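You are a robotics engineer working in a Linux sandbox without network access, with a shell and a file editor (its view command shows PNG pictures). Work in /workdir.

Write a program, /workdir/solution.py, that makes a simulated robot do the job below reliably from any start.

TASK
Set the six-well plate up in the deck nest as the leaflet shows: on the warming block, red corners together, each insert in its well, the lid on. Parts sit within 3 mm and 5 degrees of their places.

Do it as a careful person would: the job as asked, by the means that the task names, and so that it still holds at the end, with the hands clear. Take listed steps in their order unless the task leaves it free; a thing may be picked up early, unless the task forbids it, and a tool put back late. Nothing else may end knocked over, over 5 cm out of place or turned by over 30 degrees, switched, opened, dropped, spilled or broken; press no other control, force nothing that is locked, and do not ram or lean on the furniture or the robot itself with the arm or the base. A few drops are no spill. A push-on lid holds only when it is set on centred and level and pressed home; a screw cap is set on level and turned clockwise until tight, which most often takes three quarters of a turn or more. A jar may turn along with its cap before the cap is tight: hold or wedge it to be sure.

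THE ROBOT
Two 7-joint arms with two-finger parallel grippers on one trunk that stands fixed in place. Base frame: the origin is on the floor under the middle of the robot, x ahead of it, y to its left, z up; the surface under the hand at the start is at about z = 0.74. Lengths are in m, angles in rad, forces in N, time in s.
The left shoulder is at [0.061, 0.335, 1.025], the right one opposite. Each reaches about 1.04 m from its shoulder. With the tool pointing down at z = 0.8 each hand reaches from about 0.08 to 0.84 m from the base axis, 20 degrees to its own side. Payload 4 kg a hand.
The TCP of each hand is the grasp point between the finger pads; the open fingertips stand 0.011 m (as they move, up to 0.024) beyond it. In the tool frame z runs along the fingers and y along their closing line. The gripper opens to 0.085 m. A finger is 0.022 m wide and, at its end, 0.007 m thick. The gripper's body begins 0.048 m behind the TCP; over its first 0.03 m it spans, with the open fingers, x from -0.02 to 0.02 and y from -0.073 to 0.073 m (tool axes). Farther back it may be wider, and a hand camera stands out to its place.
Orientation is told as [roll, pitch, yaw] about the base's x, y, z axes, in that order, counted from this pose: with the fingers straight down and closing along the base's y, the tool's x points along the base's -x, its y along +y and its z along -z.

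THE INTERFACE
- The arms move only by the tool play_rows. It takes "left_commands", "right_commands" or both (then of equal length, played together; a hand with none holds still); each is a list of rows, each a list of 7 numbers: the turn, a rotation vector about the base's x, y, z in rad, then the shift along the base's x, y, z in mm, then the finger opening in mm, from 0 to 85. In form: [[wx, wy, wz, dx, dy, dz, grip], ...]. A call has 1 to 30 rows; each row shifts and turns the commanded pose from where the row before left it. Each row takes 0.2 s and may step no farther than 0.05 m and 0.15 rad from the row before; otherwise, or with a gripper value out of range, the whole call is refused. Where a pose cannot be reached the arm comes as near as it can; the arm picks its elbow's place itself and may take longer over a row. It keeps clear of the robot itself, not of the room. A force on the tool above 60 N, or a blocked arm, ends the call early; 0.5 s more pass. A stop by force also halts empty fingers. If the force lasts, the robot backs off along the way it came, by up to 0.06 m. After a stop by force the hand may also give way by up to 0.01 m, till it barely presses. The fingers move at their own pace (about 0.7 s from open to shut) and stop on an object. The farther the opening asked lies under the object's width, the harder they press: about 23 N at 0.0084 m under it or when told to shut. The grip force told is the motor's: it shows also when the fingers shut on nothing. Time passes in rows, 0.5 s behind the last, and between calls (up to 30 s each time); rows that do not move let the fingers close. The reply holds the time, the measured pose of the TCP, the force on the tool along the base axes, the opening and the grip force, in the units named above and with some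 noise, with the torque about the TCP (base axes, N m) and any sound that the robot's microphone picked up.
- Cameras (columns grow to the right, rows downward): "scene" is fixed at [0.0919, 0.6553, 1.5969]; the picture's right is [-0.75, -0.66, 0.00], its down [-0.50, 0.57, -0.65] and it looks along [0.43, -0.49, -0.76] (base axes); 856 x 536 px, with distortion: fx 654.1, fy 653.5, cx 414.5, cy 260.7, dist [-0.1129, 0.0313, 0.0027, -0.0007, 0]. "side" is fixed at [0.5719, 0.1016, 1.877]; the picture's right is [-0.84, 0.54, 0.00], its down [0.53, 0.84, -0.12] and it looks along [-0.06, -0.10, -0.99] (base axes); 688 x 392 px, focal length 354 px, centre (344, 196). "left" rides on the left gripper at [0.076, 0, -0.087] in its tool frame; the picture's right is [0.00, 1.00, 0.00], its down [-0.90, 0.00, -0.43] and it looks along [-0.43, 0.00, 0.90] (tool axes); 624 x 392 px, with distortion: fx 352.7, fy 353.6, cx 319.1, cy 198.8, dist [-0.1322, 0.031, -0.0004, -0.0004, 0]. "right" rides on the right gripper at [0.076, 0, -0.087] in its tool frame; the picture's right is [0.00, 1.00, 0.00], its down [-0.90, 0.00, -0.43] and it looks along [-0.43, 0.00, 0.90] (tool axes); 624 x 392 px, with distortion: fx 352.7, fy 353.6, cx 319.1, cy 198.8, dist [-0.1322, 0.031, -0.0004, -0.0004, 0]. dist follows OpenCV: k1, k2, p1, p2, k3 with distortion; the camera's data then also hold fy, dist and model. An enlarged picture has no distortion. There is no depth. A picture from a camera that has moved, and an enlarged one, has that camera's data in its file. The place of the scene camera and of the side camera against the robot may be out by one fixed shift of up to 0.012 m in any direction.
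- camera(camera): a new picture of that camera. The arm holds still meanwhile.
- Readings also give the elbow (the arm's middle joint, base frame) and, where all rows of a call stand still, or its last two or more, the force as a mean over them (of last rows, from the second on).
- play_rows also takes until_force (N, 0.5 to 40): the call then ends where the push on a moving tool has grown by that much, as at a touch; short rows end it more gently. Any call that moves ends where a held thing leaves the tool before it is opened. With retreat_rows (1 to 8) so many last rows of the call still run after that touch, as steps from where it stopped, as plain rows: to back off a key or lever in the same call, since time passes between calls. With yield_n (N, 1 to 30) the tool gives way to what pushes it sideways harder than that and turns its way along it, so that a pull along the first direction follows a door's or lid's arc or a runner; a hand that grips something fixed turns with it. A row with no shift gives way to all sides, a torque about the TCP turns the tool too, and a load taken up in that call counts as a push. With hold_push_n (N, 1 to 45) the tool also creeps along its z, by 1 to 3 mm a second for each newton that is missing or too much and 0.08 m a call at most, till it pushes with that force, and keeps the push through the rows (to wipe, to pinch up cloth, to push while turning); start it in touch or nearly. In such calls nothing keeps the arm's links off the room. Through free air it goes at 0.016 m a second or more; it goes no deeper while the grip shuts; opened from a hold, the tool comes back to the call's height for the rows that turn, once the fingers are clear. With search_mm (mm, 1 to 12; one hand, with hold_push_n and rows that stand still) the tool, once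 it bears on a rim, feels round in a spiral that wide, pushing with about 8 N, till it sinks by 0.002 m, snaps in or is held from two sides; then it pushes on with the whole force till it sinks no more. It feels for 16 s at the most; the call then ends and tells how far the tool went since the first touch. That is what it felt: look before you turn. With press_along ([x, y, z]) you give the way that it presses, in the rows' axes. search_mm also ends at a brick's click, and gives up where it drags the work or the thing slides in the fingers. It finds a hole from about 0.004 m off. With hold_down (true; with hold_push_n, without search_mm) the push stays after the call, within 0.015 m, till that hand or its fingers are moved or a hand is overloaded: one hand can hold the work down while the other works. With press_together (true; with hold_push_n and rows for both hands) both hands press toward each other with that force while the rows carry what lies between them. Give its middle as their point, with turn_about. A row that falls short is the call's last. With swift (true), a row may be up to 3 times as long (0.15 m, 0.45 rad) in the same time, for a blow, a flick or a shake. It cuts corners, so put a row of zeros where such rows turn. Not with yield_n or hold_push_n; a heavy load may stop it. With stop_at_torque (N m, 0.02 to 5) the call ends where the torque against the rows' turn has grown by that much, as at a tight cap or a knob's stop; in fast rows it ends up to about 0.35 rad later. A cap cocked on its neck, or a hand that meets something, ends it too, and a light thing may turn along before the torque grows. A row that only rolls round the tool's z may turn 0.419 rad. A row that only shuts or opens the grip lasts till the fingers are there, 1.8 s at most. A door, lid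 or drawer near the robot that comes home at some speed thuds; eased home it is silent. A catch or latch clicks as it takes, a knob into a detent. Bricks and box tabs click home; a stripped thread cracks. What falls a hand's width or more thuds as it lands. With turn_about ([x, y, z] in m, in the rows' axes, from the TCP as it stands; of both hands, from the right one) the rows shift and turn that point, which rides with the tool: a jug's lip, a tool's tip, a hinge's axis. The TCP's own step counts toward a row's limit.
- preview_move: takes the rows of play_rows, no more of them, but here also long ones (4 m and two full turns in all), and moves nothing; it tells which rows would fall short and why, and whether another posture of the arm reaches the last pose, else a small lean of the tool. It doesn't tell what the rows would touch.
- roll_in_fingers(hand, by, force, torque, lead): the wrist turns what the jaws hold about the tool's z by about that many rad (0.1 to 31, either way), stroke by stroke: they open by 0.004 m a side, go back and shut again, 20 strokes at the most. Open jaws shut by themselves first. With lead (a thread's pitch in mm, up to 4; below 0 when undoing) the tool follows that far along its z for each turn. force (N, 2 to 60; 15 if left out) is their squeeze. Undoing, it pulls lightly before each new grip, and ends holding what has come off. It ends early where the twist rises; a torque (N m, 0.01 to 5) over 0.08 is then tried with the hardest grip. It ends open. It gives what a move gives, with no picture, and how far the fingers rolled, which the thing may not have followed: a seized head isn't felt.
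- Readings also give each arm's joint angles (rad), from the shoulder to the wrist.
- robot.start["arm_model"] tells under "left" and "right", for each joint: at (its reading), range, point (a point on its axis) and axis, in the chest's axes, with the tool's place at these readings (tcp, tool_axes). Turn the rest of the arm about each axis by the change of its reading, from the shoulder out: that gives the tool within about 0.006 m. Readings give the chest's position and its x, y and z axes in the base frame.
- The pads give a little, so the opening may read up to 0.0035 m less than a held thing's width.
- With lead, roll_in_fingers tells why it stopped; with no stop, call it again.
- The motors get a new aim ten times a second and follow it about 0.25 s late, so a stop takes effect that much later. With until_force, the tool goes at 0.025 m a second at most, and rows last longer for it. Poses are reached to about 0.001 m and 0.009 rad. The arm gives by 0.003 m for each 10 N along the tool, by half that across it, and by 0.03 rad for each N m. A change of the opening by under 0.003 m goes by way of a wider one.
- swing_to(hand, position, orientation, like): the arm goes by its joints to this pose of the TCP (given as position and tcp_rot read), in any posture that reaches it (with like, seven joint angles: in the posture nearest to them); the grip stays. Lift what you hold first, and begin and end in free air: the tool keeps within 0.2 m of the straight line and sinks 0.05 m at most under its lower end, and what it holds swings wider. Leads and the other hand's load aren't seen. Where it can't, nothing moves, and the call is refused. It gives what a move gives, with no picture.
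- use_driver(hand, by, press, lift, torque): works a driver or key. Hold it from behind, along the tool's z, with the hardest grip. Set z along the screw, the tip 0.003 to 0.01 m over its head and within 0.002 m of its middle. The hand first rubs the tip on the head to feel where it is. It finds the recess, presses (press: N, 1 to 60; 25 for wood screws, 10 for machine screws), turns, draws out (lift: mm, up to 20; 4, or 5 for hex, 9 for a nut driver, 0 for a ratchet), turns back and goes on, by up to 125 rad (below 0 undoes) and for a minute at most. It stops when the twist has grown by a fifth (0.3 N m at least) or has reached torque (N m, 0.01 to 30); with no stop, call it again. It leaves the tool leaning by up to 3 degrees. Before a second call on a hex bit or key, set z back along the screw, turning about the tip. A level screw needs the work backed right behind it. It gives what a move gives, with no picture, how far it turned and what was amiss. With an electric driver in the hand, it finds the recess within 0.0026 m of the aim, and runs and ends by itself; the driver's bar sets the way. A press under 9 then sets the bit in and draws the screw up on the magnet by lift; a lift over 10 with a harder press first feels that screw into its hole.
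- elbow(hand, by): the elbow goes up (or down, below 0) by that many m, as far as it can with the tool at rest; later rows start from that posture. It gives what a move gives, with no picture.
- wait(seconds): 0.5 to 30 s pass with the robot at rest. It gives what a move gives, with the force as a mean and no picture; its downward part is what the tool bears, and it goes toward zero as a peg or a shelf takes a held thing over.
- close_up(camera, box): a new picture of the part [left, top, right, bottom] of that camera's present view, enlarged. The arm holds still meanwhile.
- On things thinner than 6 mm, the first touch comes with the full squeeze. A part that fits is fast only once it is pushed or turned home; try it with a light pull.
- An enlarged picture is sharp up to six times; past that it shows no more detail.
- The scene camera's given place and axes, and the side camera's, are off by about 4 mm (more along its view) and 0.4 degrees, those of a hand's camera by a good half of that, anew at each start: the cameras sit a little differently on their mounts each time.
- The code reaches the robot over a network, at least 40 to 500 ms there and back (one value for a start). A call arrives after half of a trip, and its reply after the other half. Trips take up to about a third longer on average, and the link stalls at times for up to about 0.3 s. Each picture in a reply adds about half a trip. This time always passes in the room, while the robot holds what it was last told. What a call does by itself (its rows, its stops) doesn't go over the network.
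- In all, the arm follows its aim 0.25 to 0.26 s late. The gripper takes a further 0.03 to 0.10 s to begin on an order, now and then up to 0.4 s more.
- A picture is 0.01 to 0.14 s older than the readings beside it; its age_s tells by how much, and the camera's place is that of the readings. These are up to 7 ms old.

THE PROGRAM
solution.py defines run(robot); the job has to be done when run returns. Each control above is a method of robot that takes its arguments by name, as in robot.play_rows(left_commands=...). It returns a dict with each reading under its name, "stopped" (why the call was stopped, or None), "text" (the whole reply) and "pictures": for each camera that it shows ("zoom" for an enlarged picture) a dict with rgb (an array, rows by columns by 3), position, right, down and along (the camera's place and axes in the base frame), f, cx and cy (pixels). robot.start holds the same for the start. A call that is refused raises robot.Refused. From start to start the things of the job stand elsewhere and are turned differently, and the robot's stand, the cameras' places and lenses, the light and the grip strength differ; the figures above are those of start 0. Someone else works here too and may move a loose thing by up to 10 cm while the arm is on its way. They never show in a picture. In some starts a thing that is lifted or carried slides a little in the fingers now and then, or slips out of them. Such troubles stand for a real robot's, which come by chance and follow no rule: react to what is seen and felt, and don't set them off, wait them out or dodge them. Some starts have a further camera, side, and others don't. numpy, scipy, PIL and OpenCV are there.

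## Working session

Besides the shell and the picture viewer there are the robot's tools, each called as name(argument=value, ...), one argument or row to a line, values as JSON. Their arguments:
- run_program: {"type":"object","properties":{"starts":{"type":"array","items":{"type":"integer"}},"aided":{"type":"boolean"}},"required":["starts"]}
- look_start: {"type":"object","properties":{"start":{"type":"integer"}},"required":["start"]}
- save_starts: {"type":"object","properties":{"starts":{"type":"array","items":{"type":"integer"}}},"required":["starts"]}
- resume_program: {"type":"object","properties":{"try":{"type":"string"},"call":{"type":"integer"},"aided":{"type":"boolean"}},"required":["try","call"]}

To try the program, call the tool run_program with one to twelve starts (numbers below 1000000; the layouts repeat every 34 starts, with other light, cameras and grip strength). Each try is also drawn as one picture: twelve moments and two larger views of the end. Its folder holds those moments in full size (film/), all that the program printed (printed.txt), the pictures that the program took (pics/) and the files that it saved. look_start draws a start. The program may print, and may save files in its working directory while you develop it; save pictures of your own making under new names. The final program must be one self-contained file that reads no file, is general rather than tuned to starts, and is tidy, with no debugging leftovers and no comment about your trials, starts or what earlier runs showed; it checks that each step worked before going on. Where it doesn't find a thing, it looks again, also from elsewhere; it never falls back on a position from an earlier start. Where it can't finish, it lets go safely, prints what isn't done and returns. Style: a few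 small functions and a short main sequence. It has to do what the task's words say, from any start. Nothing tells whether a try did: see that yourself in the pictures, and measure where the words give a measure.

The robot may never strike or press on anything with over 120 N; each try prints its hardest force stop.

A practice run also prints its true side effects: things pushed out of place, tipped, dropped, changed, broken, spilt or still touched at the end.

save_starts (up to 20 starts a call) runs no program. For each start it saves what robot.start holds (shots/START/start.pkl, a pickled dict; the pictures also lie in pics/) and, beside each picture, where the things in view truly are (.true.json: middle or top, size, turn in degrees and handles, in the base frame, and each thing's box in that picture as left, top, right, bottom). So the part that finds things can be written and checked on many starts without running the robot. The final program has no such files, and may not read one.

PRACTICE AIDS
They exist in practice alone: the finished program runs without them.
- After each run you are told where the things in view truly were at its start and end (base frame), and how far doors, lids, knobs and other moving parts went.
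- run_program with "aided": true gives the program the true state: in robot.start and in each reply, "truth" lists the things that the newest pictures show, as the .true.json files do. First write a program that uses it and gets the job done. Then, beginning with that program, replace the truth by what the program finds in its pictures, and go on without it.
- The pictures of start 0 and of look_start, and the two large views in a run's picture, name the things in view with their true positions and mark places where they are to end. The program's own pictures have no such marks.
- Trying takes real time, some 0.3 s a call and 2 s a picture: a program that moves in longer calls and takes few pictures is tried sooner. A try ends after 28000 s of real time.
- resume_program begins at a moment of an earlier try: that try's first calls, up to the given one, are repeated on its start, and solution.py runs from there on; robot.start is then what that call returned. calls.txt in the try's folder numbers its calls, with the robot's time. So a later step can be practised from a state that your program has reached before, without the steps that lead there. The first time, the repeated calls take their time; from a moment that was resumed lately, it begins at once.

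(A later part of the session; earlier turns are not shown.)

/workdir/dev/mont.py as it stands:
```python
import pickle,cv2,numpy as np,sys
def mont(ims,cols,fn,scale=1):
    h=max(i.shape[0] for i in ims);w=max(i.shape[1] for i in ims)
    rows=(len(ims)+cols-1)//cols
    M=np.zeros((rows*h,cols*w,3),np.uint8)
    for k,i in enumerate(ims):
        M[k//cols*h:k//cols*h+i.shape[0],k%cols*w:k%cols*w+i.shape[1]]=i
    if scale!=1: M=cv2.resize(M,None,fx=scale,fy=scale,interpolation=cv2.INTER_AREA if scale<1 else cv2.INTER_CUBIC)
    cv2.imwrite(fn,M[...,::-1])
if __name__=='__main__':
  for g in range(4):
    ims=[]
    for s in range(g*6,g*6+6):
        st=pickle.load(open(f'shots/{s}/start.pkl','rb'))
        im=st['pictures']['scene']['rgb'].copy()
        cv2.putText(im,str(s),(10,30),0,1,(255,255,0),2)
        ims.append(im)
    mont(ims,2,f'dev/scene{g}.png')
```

View /workdir/dev/a.png

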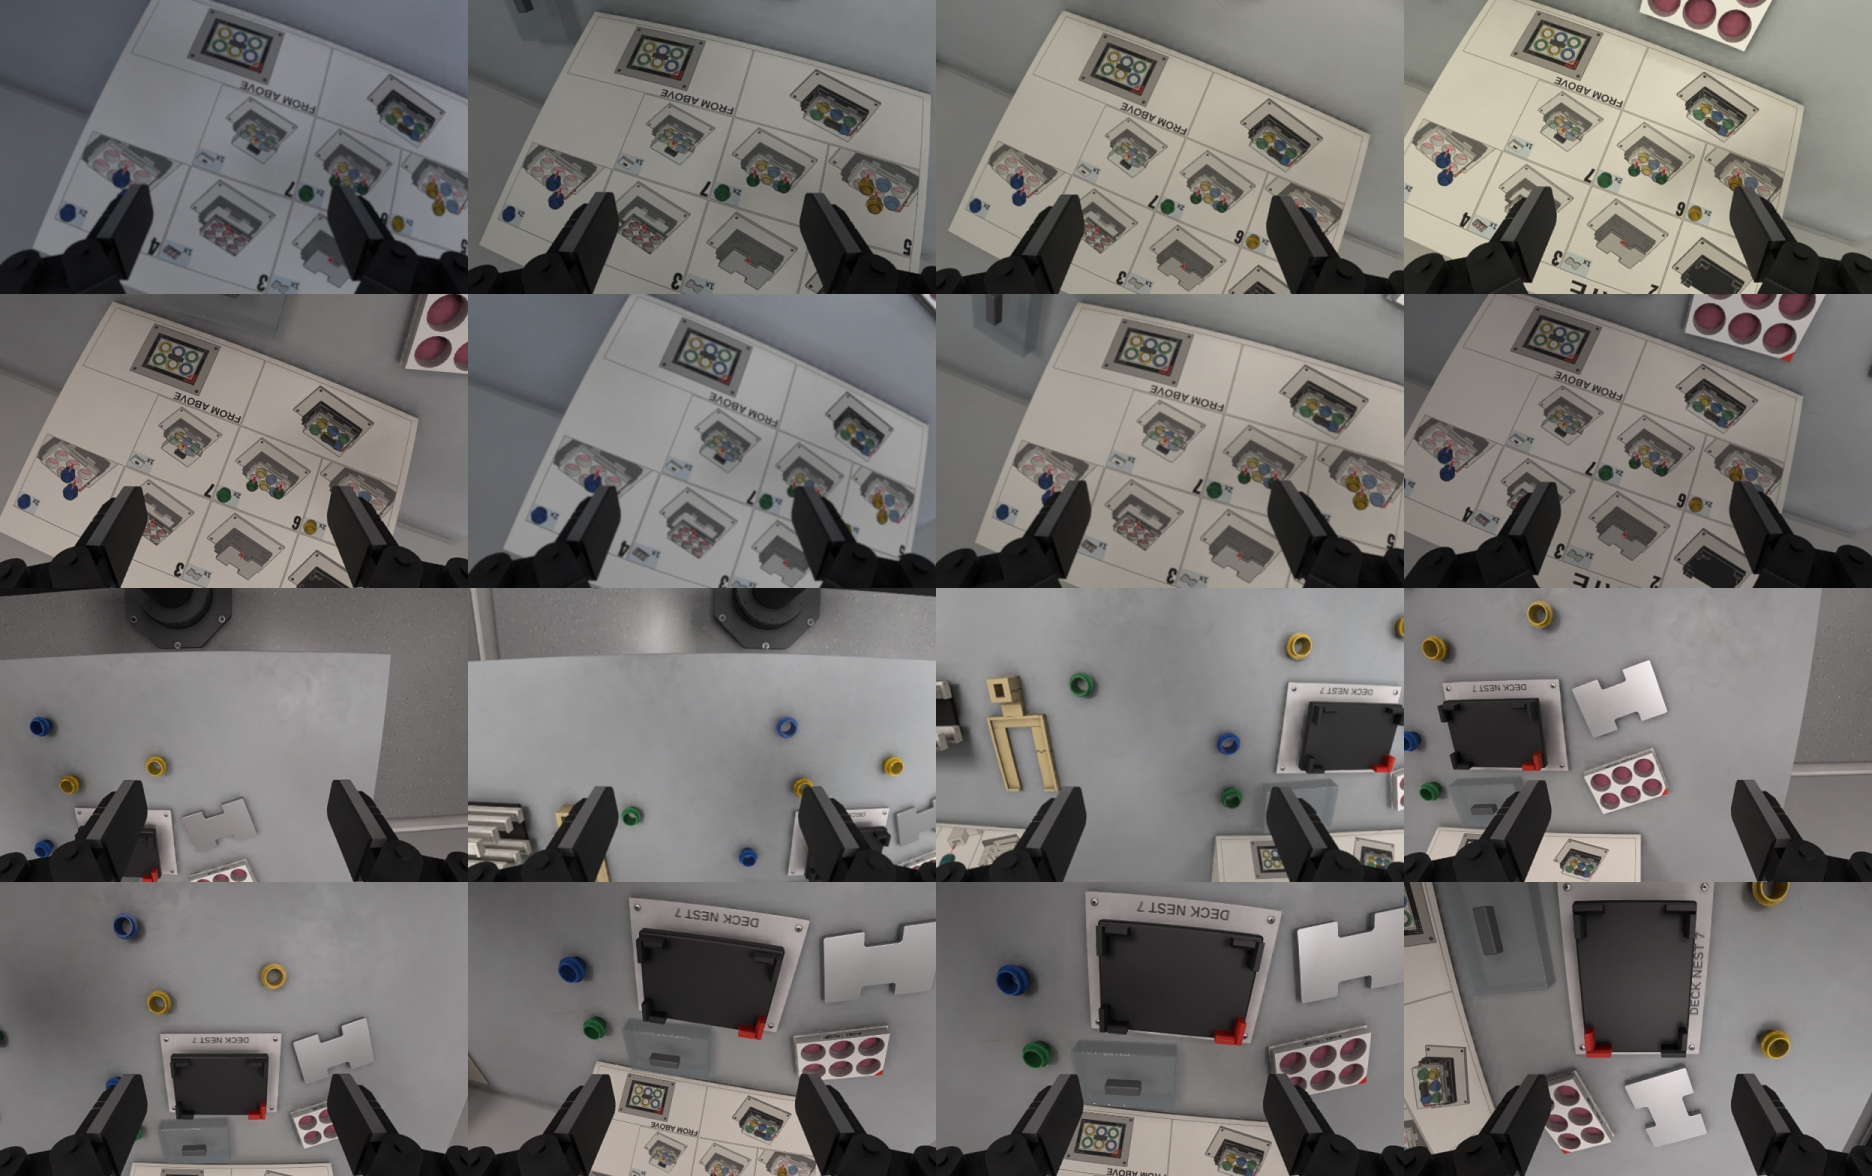

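```bash
cd /workdir; python3 - <<'E'
import sys; sys.path.insert(0,'dev')
from geo import *
from scipy.spatial.transform import Rotation as Rot
R0=np.diag([-1.,1,-1])
np.set_printoptions(precision=1,suppress=True,floatmode='fixed',sign=' ')
Mn=Rot.from_euler('y',-0.445).as_matrix()@np.array([[0,-1,0],[1,0,0],[0,0,1.]])
for s in [0,1]:
    N,log=pickle.load(open(f'runs/007_start{s}/log.pkl','rb'))
    for t,h,p,r in log:
        if h!='left': continue
        R=Rot.from_euler('xyz',r[h+'_tcp_rot']).as_matrix()@R0
        C=np.c_[p['right'],p['down'],p['along']]
        print(s,t,r[h+'_tcp_rot'],R.T@(p['position']-r[h+'_position'])*1000,Rot.from_matrix(R.T@C@Mn.T).as_rotvec()*1000,p['age_s'])
for s in range(24):
    st=pickle.load(open(f'shots/{s}/start.pkl','rb')); o=[]
    for h in ('left','right'):
        p=st['pictures'][h]; R=Rot.from_euler('xyz',st[h+'_tcp_rot']).as_matrix()@R0; C=np.c_[p['right'],p['down'],p['along']]
        o+=[R.T@(p['position']-st[h+'_position'])*1000,Rot.from_matrix(R.T@C@Mn.T).as_rotvec()*1000]
    if s<12: print(s,*o,p['f'],p['cx'],p['cy'],p['dist'][0],p['rgb'].shape)
E
```

```text
0 survey [-0.003, 0.2, -0.002] [ 76.5  -0.4 -86.8] [ 0.2  2.2  0.0] 0.045
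0 survey [0.004, 0.099, 0.002] [ 76.8  -0.1 -86.9] [ 1.3  2.2  1.7] 0.042
0 survey [-0.002, 0.098, 0.0] [ 76.5  -0.2 -87.0] [ 2.3  1.7  0.5] 0.031
0 leaf [-0.232, -0.326, 0.342] [ 76.4   0.0 -87.1] [ 1.2  1.6  0.5] 0.044
0 cal [-0.15, -0.265, 0.119] [ 76.9  -0.3 -87.3] [ 0.5  1.0  0.2] 0.028
0 cal [0.002, 0.005, 0.101] [ 76.3  -0.1 -86.8] [ 1.1  0.2  0.7] 0.027
0 cal [-0.004, -0.004, 1.573] [ 76.2   1.4 -87.3] [-1.3  2.4  2.9] 0.037
0 cal [-0.415, 0.173, 1.532] [ 75.9   0.8 -87.4] [-1.4  0.5  1.2] 0.029
0 cal [-0.004, 0.004, 3.133] [ 74.7   0.2 -87.0] [-0.5 -1.8  0.4] 0.047
0 cal [0.103, -0.012, -1.874] [ 74.5  -0.7 -86.8] [ 0.1 -1.9  4.1] 0.043
1 survey [-0.002, 0.197, -0.004] [ 74.7   0.6 -86.7] [-0.0  0.9 -0.2] 0.068
1 survey [-0.004, 0.106, 0.0] [ 75.1   0.7 -86.4] [-0.8  0.4  2.1] 0.08
1 survey [0.005, 0.093, 0.0] [ 74.9   0.4 -87.0] [ 1.1  1.3  1.2] 0.079
1 leaf [-0.284, -0.286, 0.342] [ 74.7   0.5 -87.0] [ 3.4 -1.9  0.3] 0.076
1 cal [-0.197, -0.218, 0.122] [ 75.2   0.8 -86.8] [ 2.1  0.8  1.5] 0.092
1 cal [-0.007, 0.0, 0.096] [ 75.0   0.8 -86.4] [ 0.5  0.7  1.0] 0.091
1 cal [0.0, 0.0, 1.578] [ 74.9  -0.4 -86.2] [-1.0  1.2  2.5] 0.091
1 cal [-0.375, 0.262, 1.518] [ 75.3  -0.9 -87.0] [-1.3 -0.0  1.8] 0.067
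1 cal [0.005, -0.007, -3.142] [ 76.5  -0.9 -86.9] [-0.5 -0.5  0.2] 0.076
1 cal [0.09, -0.028, -1.885] [ 76.6   0.6 -86.6] [-1.5 -0.5  1.4] 0.062
0 [ 76.9  -0.5 -86.8] [ 0.7  1.4  0.3] [ 75.9   0.4 -86.8] [ 0.7  1.7  0.7] 352.7 319.1 198.8 -0.1322 (392, 624, 3)
1 [ 75.1   0.9 -86.9] [ 1.0  0.7  1.9] [ 74.9  -0.2 -86.7] [ 0.5 -0.3  1.1] 352.7 319.1 198.8 -0.1322 (392, 624, 3)
2 [ 75.3   1.0 -86.7] [ 1.5  1.7  0.2] [ 75.0  -0.7 -86.7] [ 1.3  0.7  0.5] 352.7 319.1 198.8 -0.1322 (392, 624, 3)
3 [ 74.7   0.7 -86.5] [ 1.0 -0.7  0.0] [ 75.0  -0.5 -87.0] [ 0.3  0.2  2.1] 352.7 319.1 198.8 -0.1322 (392, 624, 3)
4 [ 76.3   1.3 -86.8] [ 1.4  1.3  1.4] [ 75.1   1.0 -86.9] [ 0.6  2.5  0.0] 352.7 319.1 198.8 -0.1322 (392, 624, 3)
5 [ 77.0  -0.2 -87.1] [ 1.6 -1.9  1.2] [ 76.2   0.5 -86.5] [ 1.5 -2.1 -0.4] 352.7 319.1 198.8 -0.1322 (392, 624, 3)
6 [ 76.5  -1.1 -86.8] [ 0.1 -1.5  1.4] [ 76.6  -0.1 -86.7] [ 0.0 -1.1 -0.6] 352.7 319.1 198.8 -0.1322 (392, 624, 3)
7 [ 76.7   0.6 -86.6] [ 0.5  0.3 -0.8] [ 75.7   0.7 -86.7] [ 0.3 -0.1 -0.5] 352.7 319.1 198.8 -0.1322 (392, 624, 3)
8 [ 74.4  -1.1 -86.5] [-0.0  1.1  1.2] [ 76.2  -0.8 -86.9] [-0.8  2.0  0.5] 352.7 319.1 198.8 -0.1322 (392, 624, 3)
9 [ 74.6  -0.7 -87.1] [ 1.2  0.0  0.2] [ 75.8  -0.7 -86.5] [ 1.3 -0.7  0.5] 352.7 319.1 198.8 -0.1322 (392, 624, 3)
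10 [ 74.3   0.6 -86.7] [ 1.2 -0.3  0.5] [ 75.2  -1.2 -86.6] [ 0.8 -0.6  0.3] 352.7 319.1 198.8 -0.1322 (392, 624, 3)
11 [ 75.8   0.7 -86.7] [-2.2  0.3  0.3] [ 74.7   0.2 -86.8] [-2.6  0.6  1.0] 352.7 319.1 198.8 -0.1322 (392, 624, 3)
```

```bash
cd /workdir; cat > dev/vis.py <<'E'
import itertools
import cv2
import numpy as np
from scipy.spatial import ConvexHull
from scipy.spatial.transform import Rotation

MM = 0.001


def pose(x=0.0, y=0.0, z=0.0, roll=0.0, pitch=0.0, yaw=0.0):
    frame = np.eye(4)
    frame[:3, :3] = Rotation.from_euler("xyz", [roll, pitch, yaw]).as_matrix()
    frame[:3, 3] = x, y, z
    return frame


def inverse(frame):
    return np.linalg.inv(frame)


def carry(frame, points):
    return np.asarray(points, float) @ frame[:3, :3].T + frame[:3, 3]


def unit(vectors):
    return vectors / (np.linalg.norm(vectors, axis=-1, keepdims=True) + 1e-12)


def box(xs, ys, zs, fillet=0.0):
    corners = np.array(list(itertools.product(xs, ys, zs)), float)
    if not fillet:
        return corners
    ways = unit(np.array([w for w in itertools.product((0, 1, 2), repeat=3) if max(w) == 2], float))
    signs = np.sign(corners - corners.mean(0))
    return (corners[:, None] + signs[:, None] * fillet * (ways - 1)).reshape(-1, 3)


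def ring(radius, z, x=0.0, y=0.0, sides=32):
    angles = np.linspace(0, 2 * np.pi, sides + 1)
    return np.c_[x + radius * np.cos(angles), y + radius * np.sin(angles), np.full(sides + 1, z)]


def outline(corners, z):
    return np.c_[np.array(corners + corners[:1], float), np.full(len(corners) + 1, z)]


def rectangle(x, y, z):
    return outline([(x, y), (-x, y), (-x, -y), (x, -y)], z)


class Shape:
    def __init__(self, solids, lines=(), undrawn=(), step=2.0):
        hulls = [ConvexHull(np.array(points) * MM) for points in [*solids, *undrawn]]
        self.faces = [np.unique(hull.equations.round(7), axis=0) for hull in hulls]
        self.corners = [hull.points[hull.vertices] for hull in hulls]
        edges = []
        for hull in hulls[:len(solids)]:
            for i, j in ((i, j) for i, row in enumerate(hull.neighbors) for j in row if i < j):
                if hull.equations[i, :3] @ hull.equations[j, :3] < 0.9999:
                    ends = hull.points[np.intersect1d(hull.simplices[i], hull.simplices[j])]
                    edges.append([*ends, hull.equations[i, :3], hull.equations[j, :3]])
        edges += [[a * MM, b * MM, np.zeros(3), np.zeros(3)] for line in lines for a, b in zip(line, line[1:])]
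        edges = np.array(edges).reshape(-1, 4, 3)
        lengths = np.linalg.norm(edges[:, 1] - edges[:, 0], axis=1)
        ends = np.cumsum(lengths)
        along = np.arange(step * MM / 2, lengths.sum(), step * MM)
        index = np.searchsorted(ends, along)
        first, last, self.left, self.right = edges[index].transpose(1, 0, 2)
        self.tangents = unit(last - first)
        self.points = last - self.tangents * (ends[index] - along)[:, None]
        self.sharp = np.sum(self.left * self.right, 1) < 0.3

    def hides(self, points, eye, margin):
        hidden = np.zeros(len(points), bool)
        for faces in self.faces:
            start = points @ faces[:, :3].T + faces[:, 3] - margin
            rate = (eye - points) @ faces[:, :3].T + 1e-12
            enter = np.where(rate < 0, -start / rate, 0).max(1)
            leave = np.where(rate > 0, -start / rate, 1).min(1)
            hidden |= np.maximum(enter, 0) < np.minimum(leave, 1)
        return hidden

    def seen_from(self, eye):
        left, right = (np.sum(normals * (eye - self.points), 1) >= 0 for normals in (self.left, self.right))
        index = np.flatnonzero((left != right) | (left & self.sharp))
        return index[~self.hides(self.points[index], eye, -0.05 * MM)]


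class View:
    def __init__(self, picture, frame, screens=()):
        self.rgb = picture["rgb"]
        self.frame = frame
        self.screens = list(screens)
        self.focal = np.array([picture["f"], picture.get("fy", picture["f"])])
        self.centre = np.array([picture["cx"], picture["cy"]])
        self.dist = np.array(picture.get("dist", np.zeros(5)), float)
        self.smooth = cv2.GaussianBlur(self.rgb.astype(np.float32), (0, 0), 0.7)

    def project(self, points):
        depth = np.maximum(points[..., 2], 1e-4)
        x, y = points[..., 0] / depth, points[..., 1] / depth
        k1, k2, p1, p2, k3 = self.dist
        r2 = np.minimum(x * x + y * y, 2.5)
        gain = 1 + r2 * (k1 + r2 * (k2 + r2 * k3))
        u = x * gain + 2 * p1 * x * y + p2 * (r2 + 2 * x * x)
        v = y * gain + 2 * p2 * x * y + p1 * (r2 + 2 * y * y)
        return np.stack([u, v], -1) * self.focal + self.centre

    def sample(self, pixels):
        pixels = pixels.astype(np.float32)
        return cv2.remap(self.smooth, pixels[..., 0], pixels[..., 1], cv2.INTER_CUBIC, borderMode=cv2.BORDER_REPLICATE)

    def shows(self, points):
        pixels = self.project(carry(inverse(self.frame), points))
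        free = np.all((pixels > 3) & (pixels < np.array(self.rgb.shape[1::-1]) - 4), 1)
        for shape, frame, margin in self.screens:
            back = inverse(frame)
            free[free] = ~shape.hides(carry(back, points[free]), carry(back, self.frame[:3, 3]), margin)
        return free

    def match(self, shape, frame, reach):
        index = shape.seen_from(carry(inverse(frame), self.frame[:3, 3]))
        index = index[self.shows(carry(frame, shape.points[index]))]
        points = shape.points[index]
        if not len(points):
            return points, np.zeros((0, 2)), np.zeros((0, 2)), np.zeros(0)
        local = inverse(self.frame) @ frame
        pixels = self.project(carry(local, points))
        along = unit(self.project(carry(local, points + 1e-4 * shape.tangents[index])) - pixels)
        across = along[:, ::-1] * [1, -1]
        offsets = np.arange(-reach - 1, reach + 1.1, 0.5)
        line = pixels[:, None] + offsets[:, None] * across[:, None]
        profile = np.mean([self.sample(line + k * along[:, None]) for k in (-2, -1, 0, 1, 2)], 0)
        slope = np.linalg.norm(profile[:, 2:] - profile[:, :-2], axis=2)
        before, middle, after = slope[:, :-2], slope[:, 1:-1], slope[:, 2:]
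        strength = np.where((middle >= before) & (middle > after), middle ** 2 / (middle ** 2 + 4.0 ** 2), 0)
        best = np.argmax(strength * middle ** 0.3 * np.exp(-(offsets[2:-2] / reach) ** 2), 1)
        before, middle, after, strength = (a[np.arange(len(best)), best] for a in (before, middle, after, strength))
        shift = offsets[2:-2][best] + np.clip(0.25 * (after - before) / (2 * middle - before - after + 1e-9), -0.3, 0.3)
        return points, pixels + shift[:, None] * across, across, strength


def fit(shape, views, place, slack, reaches=(8, 5, 3, 2, 1.5)):
    """place(change, view) -> the shape's frame; slack: how far each number of change may plausibly go."""
    slack = np.asarray(slack, float)
    change = np.zeros(len(slack))
    for reach in reaches:
        matches = [view.match(shape, place(change, view), reach) for view in views]
        strength = np.concatenate([match[3] for match in matches])

        def misses(change):
            return np.concatenate([
                np.sum((view.project(carry(inverse(view.frame) @ place(change, view), points)) - pixels) * across, 1)
                for view, (points, pixels, across, _) in zip(views, matches)])

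        miss = misses(change)
        slopes = np.array([(misses(change + step) - miss) * 1e3 for step in np.diag(slack) * 1e-3]).T
        step = np.zeros(len(slack))
        for _ in range(6):
            weight = strength / (1 + ((miss + slopes @ step) / (0.3 * reach)) ** 2) ** 2 / (0.5 * reach) ** 2
            normal = slopes.T * weight @ slopes + np.eye(len(slack))
            step = -np.linalg.solve(normal, slopes.T * weight @ miss + change / slack)
        change += step * slack
    miss = misses(change)
    score = np.sum(strength * np.exp(-(miss / 0.8) ** 2)) / max(len(miss), 30)
    return change, score, miss, strength, np.linalg.inv(normal)


def mirrored(points, signs=((1, 1), (-1, 1), (1, -1), (-1, -1))):
    return [np.array(points, float) * [x, y, 1] for x, y in signs]


def fingertip(gap):
    return -32.9 + np.sqrt(57.0 ** 2 - (gap / 2 - 6) ** 2)


def fingers(gap):
    half, tip = gap / 2, fingertip(gap)
    pad = box((-11, 11), (half, half + 7), (tip - 38, tip))
    back = np.r_[box((-7, 7), (half + 5, half + 11), (tip - 10, tip - 9)), box((-8, 8), (half + 5, half + 15), (tip - 40, tip - 39))]
    knuckle = np.r_[box((-19, 19), (half + 3, half + 19), (tip - 37, tip - 50)), box((-19, 19), (6, 20), (-85, -84))]
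    link = np.r_[box((-14, 14), (half + 5, half + 31), (tip - 46, tip - 64)), box((-14, 14), (20, half * 0.45 + 55), (-92, -78))]
    return [side for part in (pad, back, knuckle, link) for side in mirrored(part, ((1, 1), (1, -1)))]
E
cat > dev/calib.py <<'E'
import sys; sys.path.insert(0,'/workdir/dev')
from vis import *
import pickle
from mont import mont
np.set_printoptions(precision=2,suppress=True,floatmode='fixed',sign=' ')
DOWN=pose(pitch=np.pi)
MOUNT=pose(.0755,0,-.0868,0,-.445,0)@pose(yaw=np.pi/2)
def camframe(p):
    F=np.eye(4); F[:3,:3]=Rotation.from_matrix(np.c_[p['right'],p['down'],p['along']]).as_matrix(); F[:3,3]=p['position']; return F
def mkview(h,p,r,usereading=False):
    F=camframe(p)
    if usereading: F=pose(*r[h+'_position'],*r[h+'_tcp_rot'])@DOWN@MOUNT
    v=View(p,F,[(Shape([],undrawn=fingers(r[h+'_finger_gap']*1000)),F@inverse(MOUNT),.003)]); v.hand=h; return v
def nest(bx=100,by=78,bz=6,dx=75,dy=54,d0=34,d1=46,f=2,ox=73,oy=51.7,pz=61,lx=28,ly=27,ix=65,iy=43.7):
    a=np.r_[box((ix,ox),(oy-ly,oy),(d1,pz-3)),box((ix+2.5,ox),(oy-ly,oy),(pz,pz))]
    b=np.r_[box((ox-lx,ix),(iy,oy),(d1,pz-3)),box((ox-lx,ix),(iy+2.5,oy),(pz,pz))]
    return Shape([box((-bx,bx),(-by,by),(0,bz)),box((-dx,dx),(-dy,dy),(d0,d1),f),*mirrored(a),*mirrored(b)],step=2.5)
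def draw(view,shape,frame,sc=2,col=(0,255,0),im=None):
    if im is None: im=cv2.resize(view.rgb,None,fx=sc,fy=sc,interpolation=cv2.INTER_CUBIC)
    idx=shape.seen_from(carry(inverse(frame),view.frame[:3,3])); P=carry(frame,shape.points[idx]); P=P[view.shows(P)]
    for u in view.project(carry(inverse(view.frame),P)): cv2.circle(im,tuple(((u+.5)*sc-.5).round().astype(int)),0 if sc<3 else 1,col,-1)
    return im
def calib(s,shape,usereading=False,reaches=(12,8,5,3,2,1.5,1.5)):
    N,log=pickle.load(open(f'/workdir/runs/007_start{s}/log.pkl','rb'))
    views=[mkview(h,p,r,usereading) for t,h,p,r in log if t=='cal']
    N0=pose(N[0],N[1],.74,0,0,-np.pi/2)
    def place(c,v):
        k=4 if v.hand=='left' else 10
        return v.frame@inverse(pose(*c[k:k+6]))@inverse(v.frame)@N0@pose(c[0],c[1],c[2],0,0,c[3])
    out=fit(shape,views,place,[.01,.01,.005,.05]+([.002]*3+[.005]*3)*2,reaches)
    return out,views,place,N0
if __name__=='__main__':
    sh=nest()
    for s in [0,1,2,3,5,17,19,21]:
        for ur in (False,True):
            (c,sc,miss,st,cov),views,place,N0=calib(s,sh,ur)
            F=N0@pose(*c[:3],0,0,c[3])
            print(s,ur,round(sc,3),F[:3,3]*1000,c[3:]*1000)
            if s==1 and not ur: mont([draw(views[k],sh,place(c,views[k]),3)[:800,400:1500] for k in (0,3,7,8)],2,'/workdir/dev/a.png',.85)
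E
time python3 dev/calib.py
```

```text
0 False 0.505 [ 559.00  120.19  741.28] [ 1.31 -0.51  2.36 -3.59 -2.67 -0.73 -1.54  0.36 -0.19 -3.27  1.36  4.09
  1.45]
0 True 0.529 [ 559.82  120.17  740.85] [-6.55  1.09  3.64 -2.85  2.45 -8.45  4.03  1.85  1.75 -2.69  8.60 -1.99
  6.69]
1 False 0.512 [560.49 -30.05 740.48] [ 4.06 -2.92  0.18  1.89  2.50  6.45 -5.43 -1.45  0.70  3.99  7.47  4.65
 -0.49]
1 True 0.577 [559.80 -29.74 741.42] [ 4.01 -1.26 -0.51  1.07 -0.35  2.86 -6.21  0.51 -0.93  3.03  2.07 -1.71
 -2.81]
2 False 0.515 [660.43 -29.68 738.43] [-7.50 -0.46 -1.91  4.41  5.09 -1.31  4.08 -0.38 -0.10  4.41  2.42 -3.53
  3.72]
2 True 0.536 [660.07 -29.78 740.74] [-6.92 -0.55 -1.72  2.35  2.16 -0.56  4.41 -3.00 -0.23  2.29 -1.60  4.45
  4.73]
3 False 0.502 [ 561.04   70.01  739.03] [-4.59  0.52  0.94 -2.20  1.04 -1.38  5.16  3.55  0.43  0.34  5.47 -8.63
  3.54]
3 True 0.539 [ 559.83   70.17  741.17] [-1.54  1.51  3.79 -4.26  7.29 -3.91  2.85  0.91  2.82 -1.28 10.12 -1.70
  3.70]
5 False 0.51 [ 659.34   19.84  742.93] [-8.17  0.64  2.14 -0.69  5.17  1.25 11.57 -1.16 -1.81 -0.47  0.30  0.90
  9.86]
5 True 0.564 [ 659.81   20.30  741.08] [ 0.25  1.50 -0.91  0.04 -0.52  0.25  3.01 -1.10 -2.58  1.11  2.66  1.86
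  0.71]
17 False 0.538 [ 661.04  119.92  739.91] [-9.33  0.17  0.01 -4.25  3.79  0.74  7.67  1.47  0.77 -1.19  0.81 -5.45
  8.92]
17 True 0.524 [ 659.99  120.09  740.25] [ 0.59  0.20 -0.20 -4.83  2.19  2.48 -1.38  1.62  1.25 -1.59  1.79 -3.19
 -2.38]
19 False 0.522 [ 660.51   19.91  738.83] [ 4.40 -1.76  3.99  0.48 11.19  0.50 -3.60 -0.39  1.03  2.58  1.36  4.27
 -5.10]
19 True 0.576 [ 659.98   20.46  740.32] [ 1.80 -1.18  2.54 -1.56  4.46 -2.38 -1.99  0.59 -0.06 -0.34 -2.85  1.11
 -5.04]
21 False 0.514 [ 610.96   70.04  738.88] [-1.86  0.80 -0.21 -5.52  0.40 -5.24  4.59  1.31 -0.27  0.97  3.24 -4.35
  4.25]
21 True 0.55 [ 609.71   70.24  741.81] [ 5.49 -1.25  1.65 -8.18  1.61  2.21  2.39  0.48  4.29 -1.14 14.80 -0.01
 -1.65]
real	0m32.019s
user	1m0.797s
sys	0m1.197s
```

View /workdir/dev/a.png

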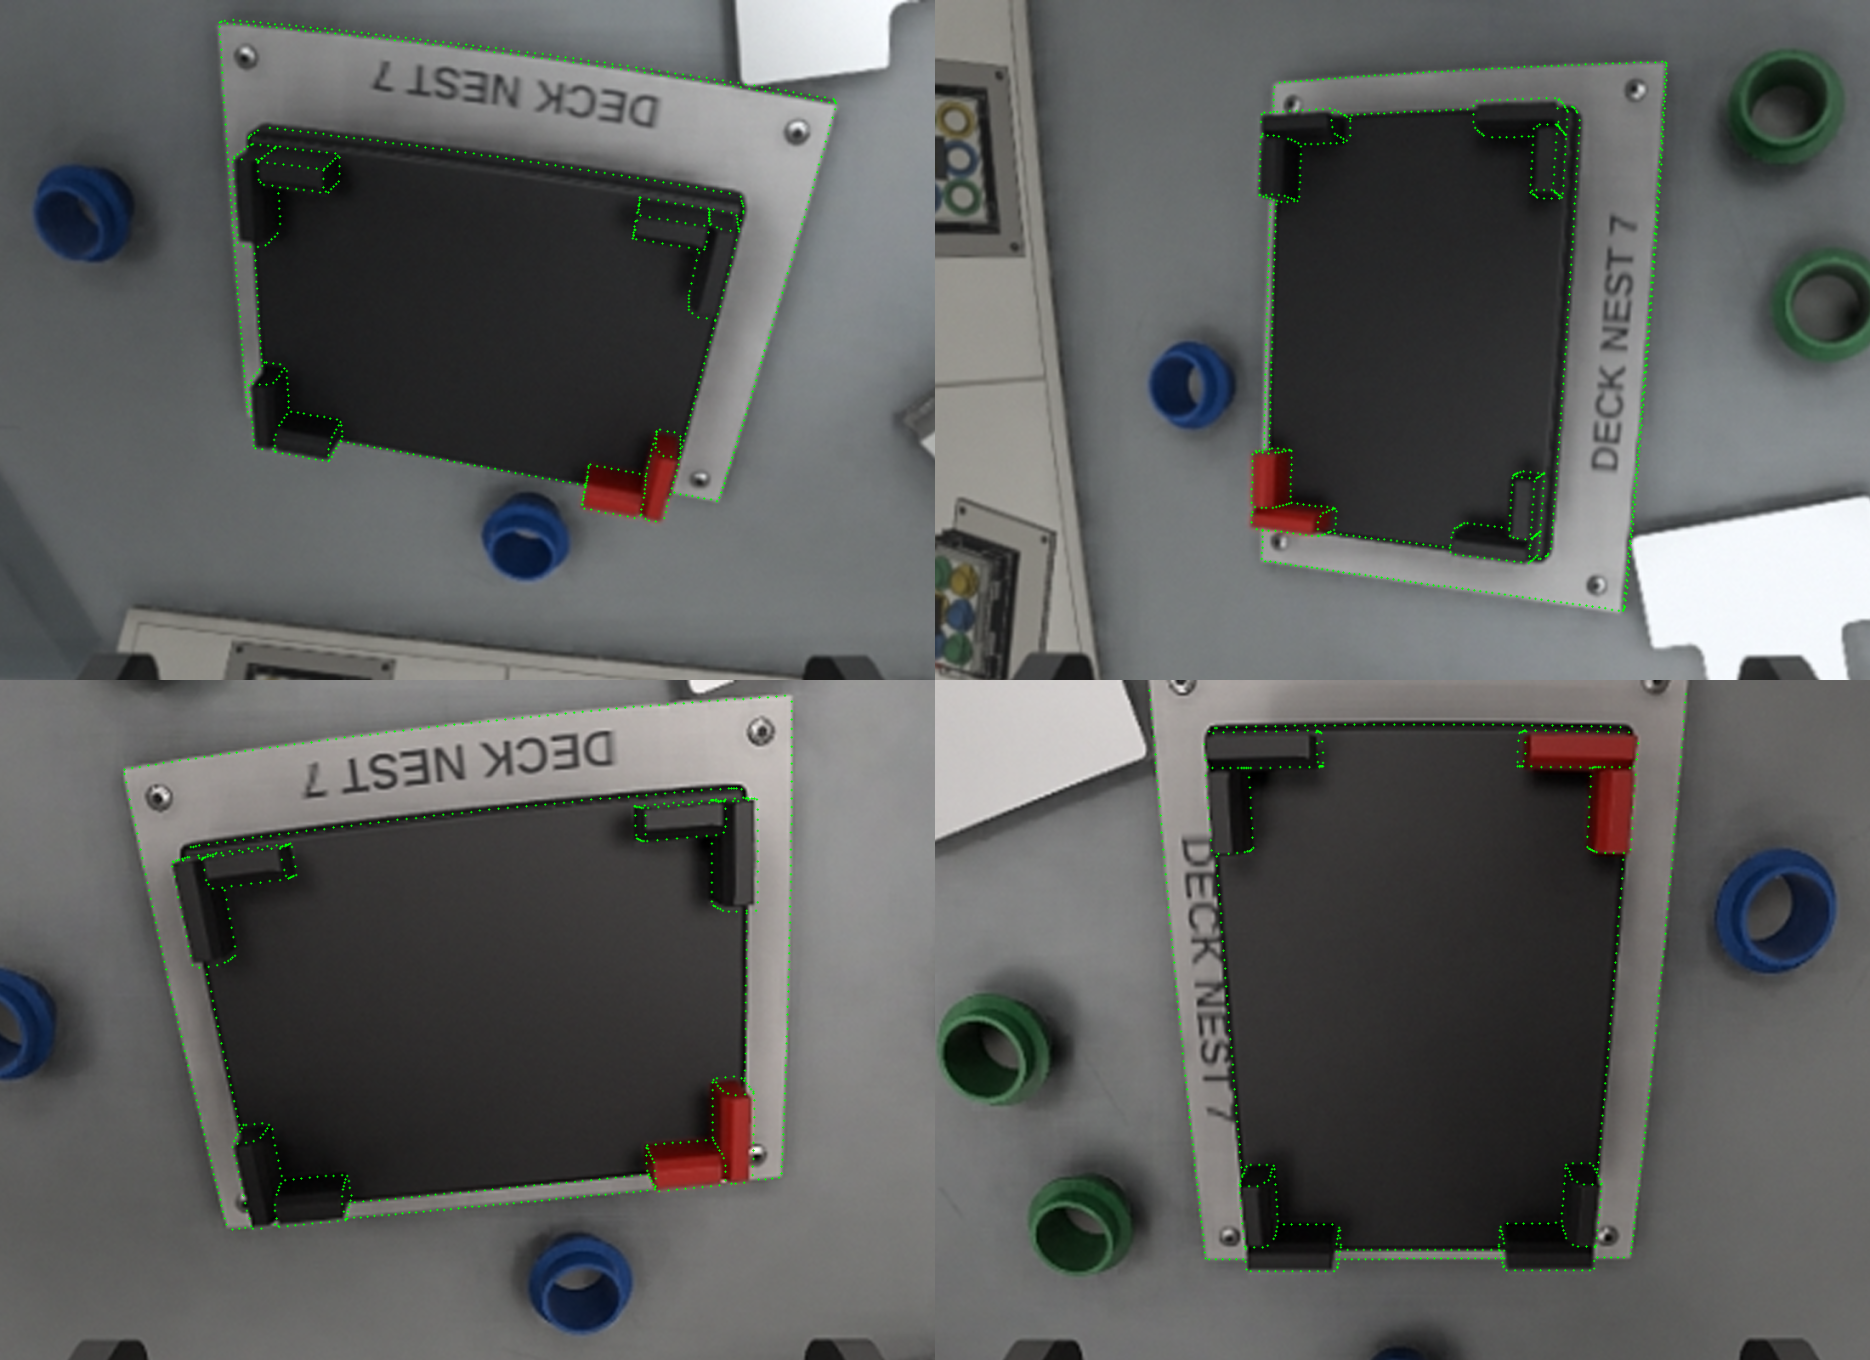

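```bash
cd /workdir; cat > dev/mech.py <<'E'
import sys; sys.path.insert(0,'/workdir/dev')
from vis import *
import pickle
np.set_printoptions(precision=1,suppress=True,floatmode='fixed',sign=' ')
LOG=open('log.txt','w')
def say(*a): print(*a,file=LOG,flush=True)
class A:
    def __init__(s,robot,h,log): s.robot=robot; s.h=h; s.q=np.zeros(6); s.note(robot.start); s.grip=85; s.log=log
    def note(s,r):
        s.r=r; q=np.r_[r[s.h+'_position'],r[s.h+'_tcp_rot']]; q[5]+=2*np.pi*round((s.q[5]-q[5])/2/np.pi); s.q=q
    def go(s,q,speed=.025,**kw):
        q=np.array(q,float); d=q-s.q
        k=int(max(np.linalg.norm(d[:3])/speed,np.abs(d[3:]).sum()/.09))+1
        t=np.linspace(0,1,k+1)
        if not kw: t=t*t*(3-2*t)
        Q=s.q+t[:,None]*d; R=Rotation.from_euler('xyz',Q[:,3:])
        rows=np.c_[(R[1:]*R[:-1].inv()).as_rotvec(),np.diff(Q[:,:3],axis=0)*1000,np.full(k,s.grip)].tolist()
        for i in range(0,k,30):
            s.note(s.robot.play_rows(**{s.h+'_commands':rows[i:i+30]},**kw))
            if s.r['stopped']: break
        return s.r['stopped']
    def show(s,t): say(t,s.q*1000,s.r[s.h+'_wrist_force'],s.r[s.h+'_finger_gap'],s.r[s.h+'_grasp_force'],(s.r['stopped'] or '')[:90],[l for l in s.r['text'].split('\n') if 'sound' in l or 'heard' in l])
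    def settle(s,q):
        for i in range(10):
            e=np.array(q)-s.q
            if np.abs(e[:2]).max()<.00045 and abs(e[2])<.001 and np.abs(e[3:]).max()<.006: break
            s.go(q)
        say('  settle',i,e*1000)
    def open(s,g):
        s.grip=g; s.note(s.robot.play_rows(**{s.h+'_commands':[[0]*6+[g]]}))
    def pic(s,tag):
        s.note(s.robot.wait(seconds=.5)); p=s.robot.camera(camera=s.h); s.log.append((tag,s.h,p['pictures'][s.h],{k:v for k,v in s.r.items() if k.startswith(s.h)},p.get('truth')))
    def up(s,z): s.go(np.r_[s.q[:2],z,s.q[3:]])
    def down(s,q,tag): s.go(q,speed=.002,until_force=3); s.show(tag)
def run(robot):
    log=[]; L=A(robot,'left',log); R=A(robot,'right',log); N=np.array([.56,-.03]); d=np.radians
    R.go([.35,-.4,1.05,0,0,-.3])
    L.open(20)
    for o,z in [((0,0),.78),((-.068,.06),.74),((-.049,.06),.79)]:
        L.go([*(N+o),.85,0,0,0.0]); L.go([*(N+o),z+.04,0,0,0.0]); L.settle([*(N+o),z+.04,0,0,0.0]); L.down([*(N+o),z+.02,0,0,0.0],'touch'); L.up(.85)
    def job(H,name,xy,yaw,ztip,gap,width,pxy,pyaw,zhover,zend,rel):
        t=fingertip(width)/1000
        H.up(.9); H.open(gap); H.go([*xy,.9,0,0,yaw]); H.pic(name+' high')
        H.go([*xy,ztip+t+.03,0,0,yaw]); H.settle([*xy,ztip+t+.03,0,0,yaw]); H.pic(name+' hover')
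        H.down([*xy,ztip+t,0,0,yaw],'down'); H.settle([*xy,ztip+t,0,0,yaw]); H.open(0); H.show('shut'); H.pic(name+' shut')
        H.up(.9); H.show('lift'); H.pic(name+' lifted')
        H.go([*pxy,.9,0,0,pyaw]); H.go([*pxy,zhover+t,0,0,pyaw]); H.settle([*pxy,zhover+t,0,0,pyaw]); H.pic(name+' over')
        H.down([*pxy,zend+t,0,0,pyaw],name+' placed'); H.pic(name+' placed'); H.open(rel); H.show('open'); H.up(.9); H.pic(name+' after')
        say([ (t['name'],t['centre'],t['yaw'],t['tilt'],t['foot_top_z']) for t in log[-1][4]['things'] if t['centre'][2]>.78 and 'shelf' not in t['name'] and 'leaf' not in t['name']] if isinstance(log[-1][4],dict) else [ (t['name'],t['centre'],t['yaw'],t['tilt'],t['foot_top_z']) for t in log[-1][4] if t['centre'][2]>.78 and 'shelf' not in t['name'] and 'leaf' not in t['name']])
    job(L,'block',(.422,.089),d(107),.742,64,50,N,d(90),.808,.78,60)
    job(L,'plate',(.587,.204),d(56),.748,85,80,N,d(270),.815,.795,85)
    L.go([.35,.4,1.0,0,0,3.5])
    w=.03912
    job(R,'blue',(.553,-.187),-.5,.759,50,29,N+[w/2,w],-d(45),.84,.81,37)
    job(R,'yellow',(.378,-.249),-.5,.759,50,29,N+[w/2,0],-d(135),.84,.81,37)
    job(R,'green',(.441,-.112),-.5,.759,50,29,N+[-w/2,w],-d(45),.84,.81,37)
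    job(R,'lid',(.772,-.299),d(-162),.775,40,14,N,-d(90),.866,.83,30)
    pickle.dump(log,open('log.pkl','wb'))
E
cat > solution.py <<'E'
import sys; sys.path.insert(0,'/workdir/dev')
from mech import run
E
```

```text
(no output)
```

run_program(
  starts=[1],
  aided=true,
)

```text
start 1: the program ran to its end; ended at 292 s after 262 calls; force stops 0; side effects: none; picture: runs/008_start1/film.png
truly, at the start (base frame, m): warming block middle [0.422, 0.089, 0.745], turned -73.0 degrees; six-well plate middle [0.587, 0.204, 0.75], turned 56.0 degrees; blue well insert middle [0.669, -0.004, 0.753], turned 17.0 degrees; yellow well insert middle [0.378, -0.249, 0.753], turned 53.0 degrees; green well insert middle [0.421, -0.047, 0.753], turned 169.0 degrees; green well insert middle [0.441, -0.112, 0.753], turned -123.0 degrees; blue well insert middle [0.553, -0.187, 0.753], turned 42.0 degrees; yellow well insert middle [0.338, -0.341, 0.753], turned -63.0 degrees; deep lid middle [0.772, -0.299, 0.764], turned -162.0 degrees; leaflet middle [0.846, 0.01, 0.873], turned -82.0 degrees; cracked shelf middle [0.574, -0.567, 0.757], turned -178.0 degrees
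truly, at the end (base frame, m): warming block middle [0.56, -0.03, 0.791], turned -90.0 degrees; six-well plate middle [0.56, -0.03, 0.806], turned -90.0 degrees; blue well insert middle [0.669, -0.004, 0.753], turned 17.0 degrees; yellow well insert middle [0.579, -0.029, 0.814], turned -53.0 degrees; green well insert middle [0.421, -0.047, 0.753], turned 169.0 degrees; green well insert middle [0.54, 0.01, 0.814], turned -139.0 degrees; blue well insert middle [0.58, 0.01, 0.814], turned 26.0 degrees; yellow well insert middle [0.338, -0.341, 0.753], turned -63.0 degrees; deep lid middle [0.56, -0.03, 0.826], turned -90.0 degrees; leaflet middle [0.846, 0.01, 0.873], turned -82.0 degrees
```

```bash
cd /workdir; D=$(ls -d runs/* | tail -1); grep -v settle $D/log.txt | cut -c1-330; grep settle $D/log.txt | awk '{printf "%s ",$2}'
```

```text
touch [560.8 -29.8 810.2   0.0   0.0   2.0] [-0.3, -0.3, 0.8] 0.02 0.1 stopped in row 8 (left hand): the force on the tool changed by as much as was asked; the c []
touch [ 492.2   30.0  773.2    0.0    0.0    1.0] [0.3, 0.5, 1.3] 0.02 0.1 stopped in row 6 (left hand): the force on the tool changed by as much as was asked; the c []
touch [511.1  29.5 825.5  -3.0   7.0  -3.0] [-1.1, 0.4, -0.1] 0.02 0.5 stopped in row 4 (left hand): the force on the tool changed by as much as was asked; the c []
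down [ 421.7   89.8  762.8    2.0   -4.0 1869.0] [0.3, 0.0, 0.2] 0.0643 0.1  []
shut [  421.9    88.7   763.4     5.0     5.0  1869.0] [-0.9, 0.0, 4.9] 0.0501 25.6  []
lift [  419.9    87.8   900.7     1.0     7.0  1869.0] [-0.1, -0.2, -3.2] 0.0501 25.3  []
block placed [ 559.8  -30.2  809.2    4.0    4.0 1571.0] [-0.7, -0.4, -2.4] 0.0501 26.2 stopped in row 13 (left hand): the force on the tool changed by as much as was asked; the  []
open [ 560.5  -30.5  809.6    4.0    4.0 1571.0] [-0.1, 0.7, -0.8] 0.0602 0.1  []
[('warming block', [0.56, -0.03, 0.791], -90.0, 0, [0.786, 0.796])]
down [586.2 202.9 759.2   0.0  -2.0 977.0] [0.1, -0.3, 0.6] 0.0853 0.1  []
shut [586.7 204.0 761.6  -5.0   5.0 978.0] [-0.2, -0.3, 0.3] 0.0806 25.4  []
lift [587.0 205.4 900.3  -5.0   7.0 977.0] [0.0, -0.1, -1.0] 0.0806 25.5  []
plate placed [ 560.8  -29.9  820.0   -2.0   -2.0 4714.2] [-1.2, 0.7, -0.4] 0.0806 25.6 stopped in row 7 (left hand): the force on the tool changed by as much as was asked; the c []
open [ 560.9  -30.0  820.2    0.0   -2.0 4714.2] [0.6, 0.5, 0.4] 0.0855 0.0  []
[('warming block', [0.56, -0.03, 0.791], -90.0, 0, [0.786, 0.796]), ('six-well plate', [0.56, -0.03, 0.806], -90.0, 0, [0.796, 0.816])]
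down [ 553.6 -185.2  783.6   -7.0    3.0 -501.0] [-0.5, 0.3, 0.5] 0.0505 0.0  []
shut [ 552.9 -187.2  782.3    5.0   -2.0 -499.0] [0.5, -0.5, 0.7] 0.0277 25.7  []
lift [ 551.8 -185.9  901.7    5.0    0.0 -501.0] [-0.6, -0.6, -0.9] 0.0277 26.1  []
blue placed [ 581.7    8.3  843.4   -2.0   -4.0 -791.0] [-1.2, 0.1, 0.9] 0.0277 26.1 stopped in row 13 (right hand): the force on the tool changed by as much as was asked; the []
open [ 581.8    8.4  843.3   -2.0   -4.0 -791.0] [0.3, 0.5, 1.2] 0.0371 0.1  []
[('warming block', [0.56, -0.03, 0.791], -90.0, 0, [0.786, 0.796]), ('six-well plate', [0.561, -0.03, 0.806], -90.0, 0, [0.796, 0.816]), ('blue well insert', [0.581, 0.009, 0.814], 26.0, 0, [0.801, 0.827])]
down [ 378.9 -250.3  781.9    0.0   -2.0 -503.0] [1.0, -0.4, 0.1] 0.0501 0.0  []
shut [ 377.8 -249.1  782.6   -2.0    2.0 -504.0] [-0.3, 0.5, 0.3] 0.0286 26.0  []
lift [ 377.7 -249.5  899.9    2.0   -4.0 -504.0] [0.0, -1.0, -0.6] 0.0286 25.7  []
yellow placed [  578.9   -28.8   843.8    -4.0    -3.0 -2349.0] [0.6, 1.1, 0.4] 0.0286 25.9 stopped in row 12 (right hand): the force on the tool changed by as much as was asked; the []
open [  578.9   -28.8   843.8    -4.0    -3.0 -2349.0] [-0.8, -0.4, -0.1] 0.0368 0.1  []
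[('warming block', [0.56, -0.03, 0.791], -90.0, 0, [0.786, 0.796]), ('six-well plate', [0.56, -0.03, 0.806], -90.0, 0, [0.796, 0.816]), ('yellow well insert', [0.579, -0.029, 0.814], -53.0, 0, [0.801, 0.827]), ('blue well insert', [0.58, 0.009, 0.814], 26.0, 0, [0.801, 0.827])]
down [ 439.2 -112.4  782.8   -7.0   -4.0 -505.0] [-0.8, -0.5, -0.4] 0.0496 0.1  []
shut [ 441.2 -111.7  782.3    2.0    2.0 -504.0] [0.4, -0.8, 0.9] 0.0287 25.7  []
lift [ 439.8 -111.0  898.9    2.0    0.0 -504.0] [-0.2, -0.6, -0.8] 0.0287 26.0  []
green placed [ 540.5    9.5  843.2    2.0    0.0 -784.0] [-0.3, -0.4, 0.4] 0.0287 25.5 stopped in row 14 (right hand): the force on the tool changed by as much as was asked; the []
open [ 540.4    9.4  843.2    2.0    0.0 -784.0] [-0.9, 1.1, 0.1] 0.0371 0.1  []
[('warming block', [0.56, -0.03, 0.791], -90.0, 0, [0.786, 0.796]), ('six-well plate', [0.56, -0.03, 0.806], -90.0, 0, [0.796, 0.816]), ('yellow well insert', [0.579, -0.029, 0.814], -53.0, 0, [0.801, 0.827]), ('green well insert', [0.54, 0.01, 0.814], -139.0, 0, [0.801, 0.827]), ('blue well insert', [0.58, 0.01, 0.814], 26.0, 0
down [  771.5  -298.8   799.0    -7.0     0.0 -2827.0] [0.1, 0.6, 0.1] 0.04 0.1  []
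shut [  772.1  -299.3   798.1     5.0     4.0 -2828.0] [0.2, 0.4, 0.5] 0.0138 26.3  []
lift [  771.6  -299.4   900.7     4.0     2.0 -2828.0] [-0.8, -0.2, -1.1] 0.0138 25.7  []
lid placed [  560.2   -30.6   873.8     4.0     7.0 -1575.0] [-0.3, -0.6, 0.1] 0.0138 25.9 stopped in row 10 (right hand): the force on the tool changed by as much as was asked; the []
open [  559.7   -31.0   874.1    -4.0     2.0 -1566.0] [0.4, -0.6, 0.0] 0.0298 0.1  []
[('warming block', [0.56, -0.03, 0.791], -90.0, 0, [0.786, 0.796]), ('six-well plate', [0.56, -0.03, 0.806], -90.0, 0, [0.796, 0.816]), ('yellow well insert', [0.579, -0.029, 0.814], -53.0, 0, [0.801, 0.827]), ('green well insert', [0.54, 0.01, 0.814], -139.0, 0, [0.801, 0.827]), ('blue well insert', [0.58, 0.01, 0.814], 26.0, 0
2 1 9 9 1 4 5 3 9 3 3 3 8 5 0 1 2 9 6 1 3 
```

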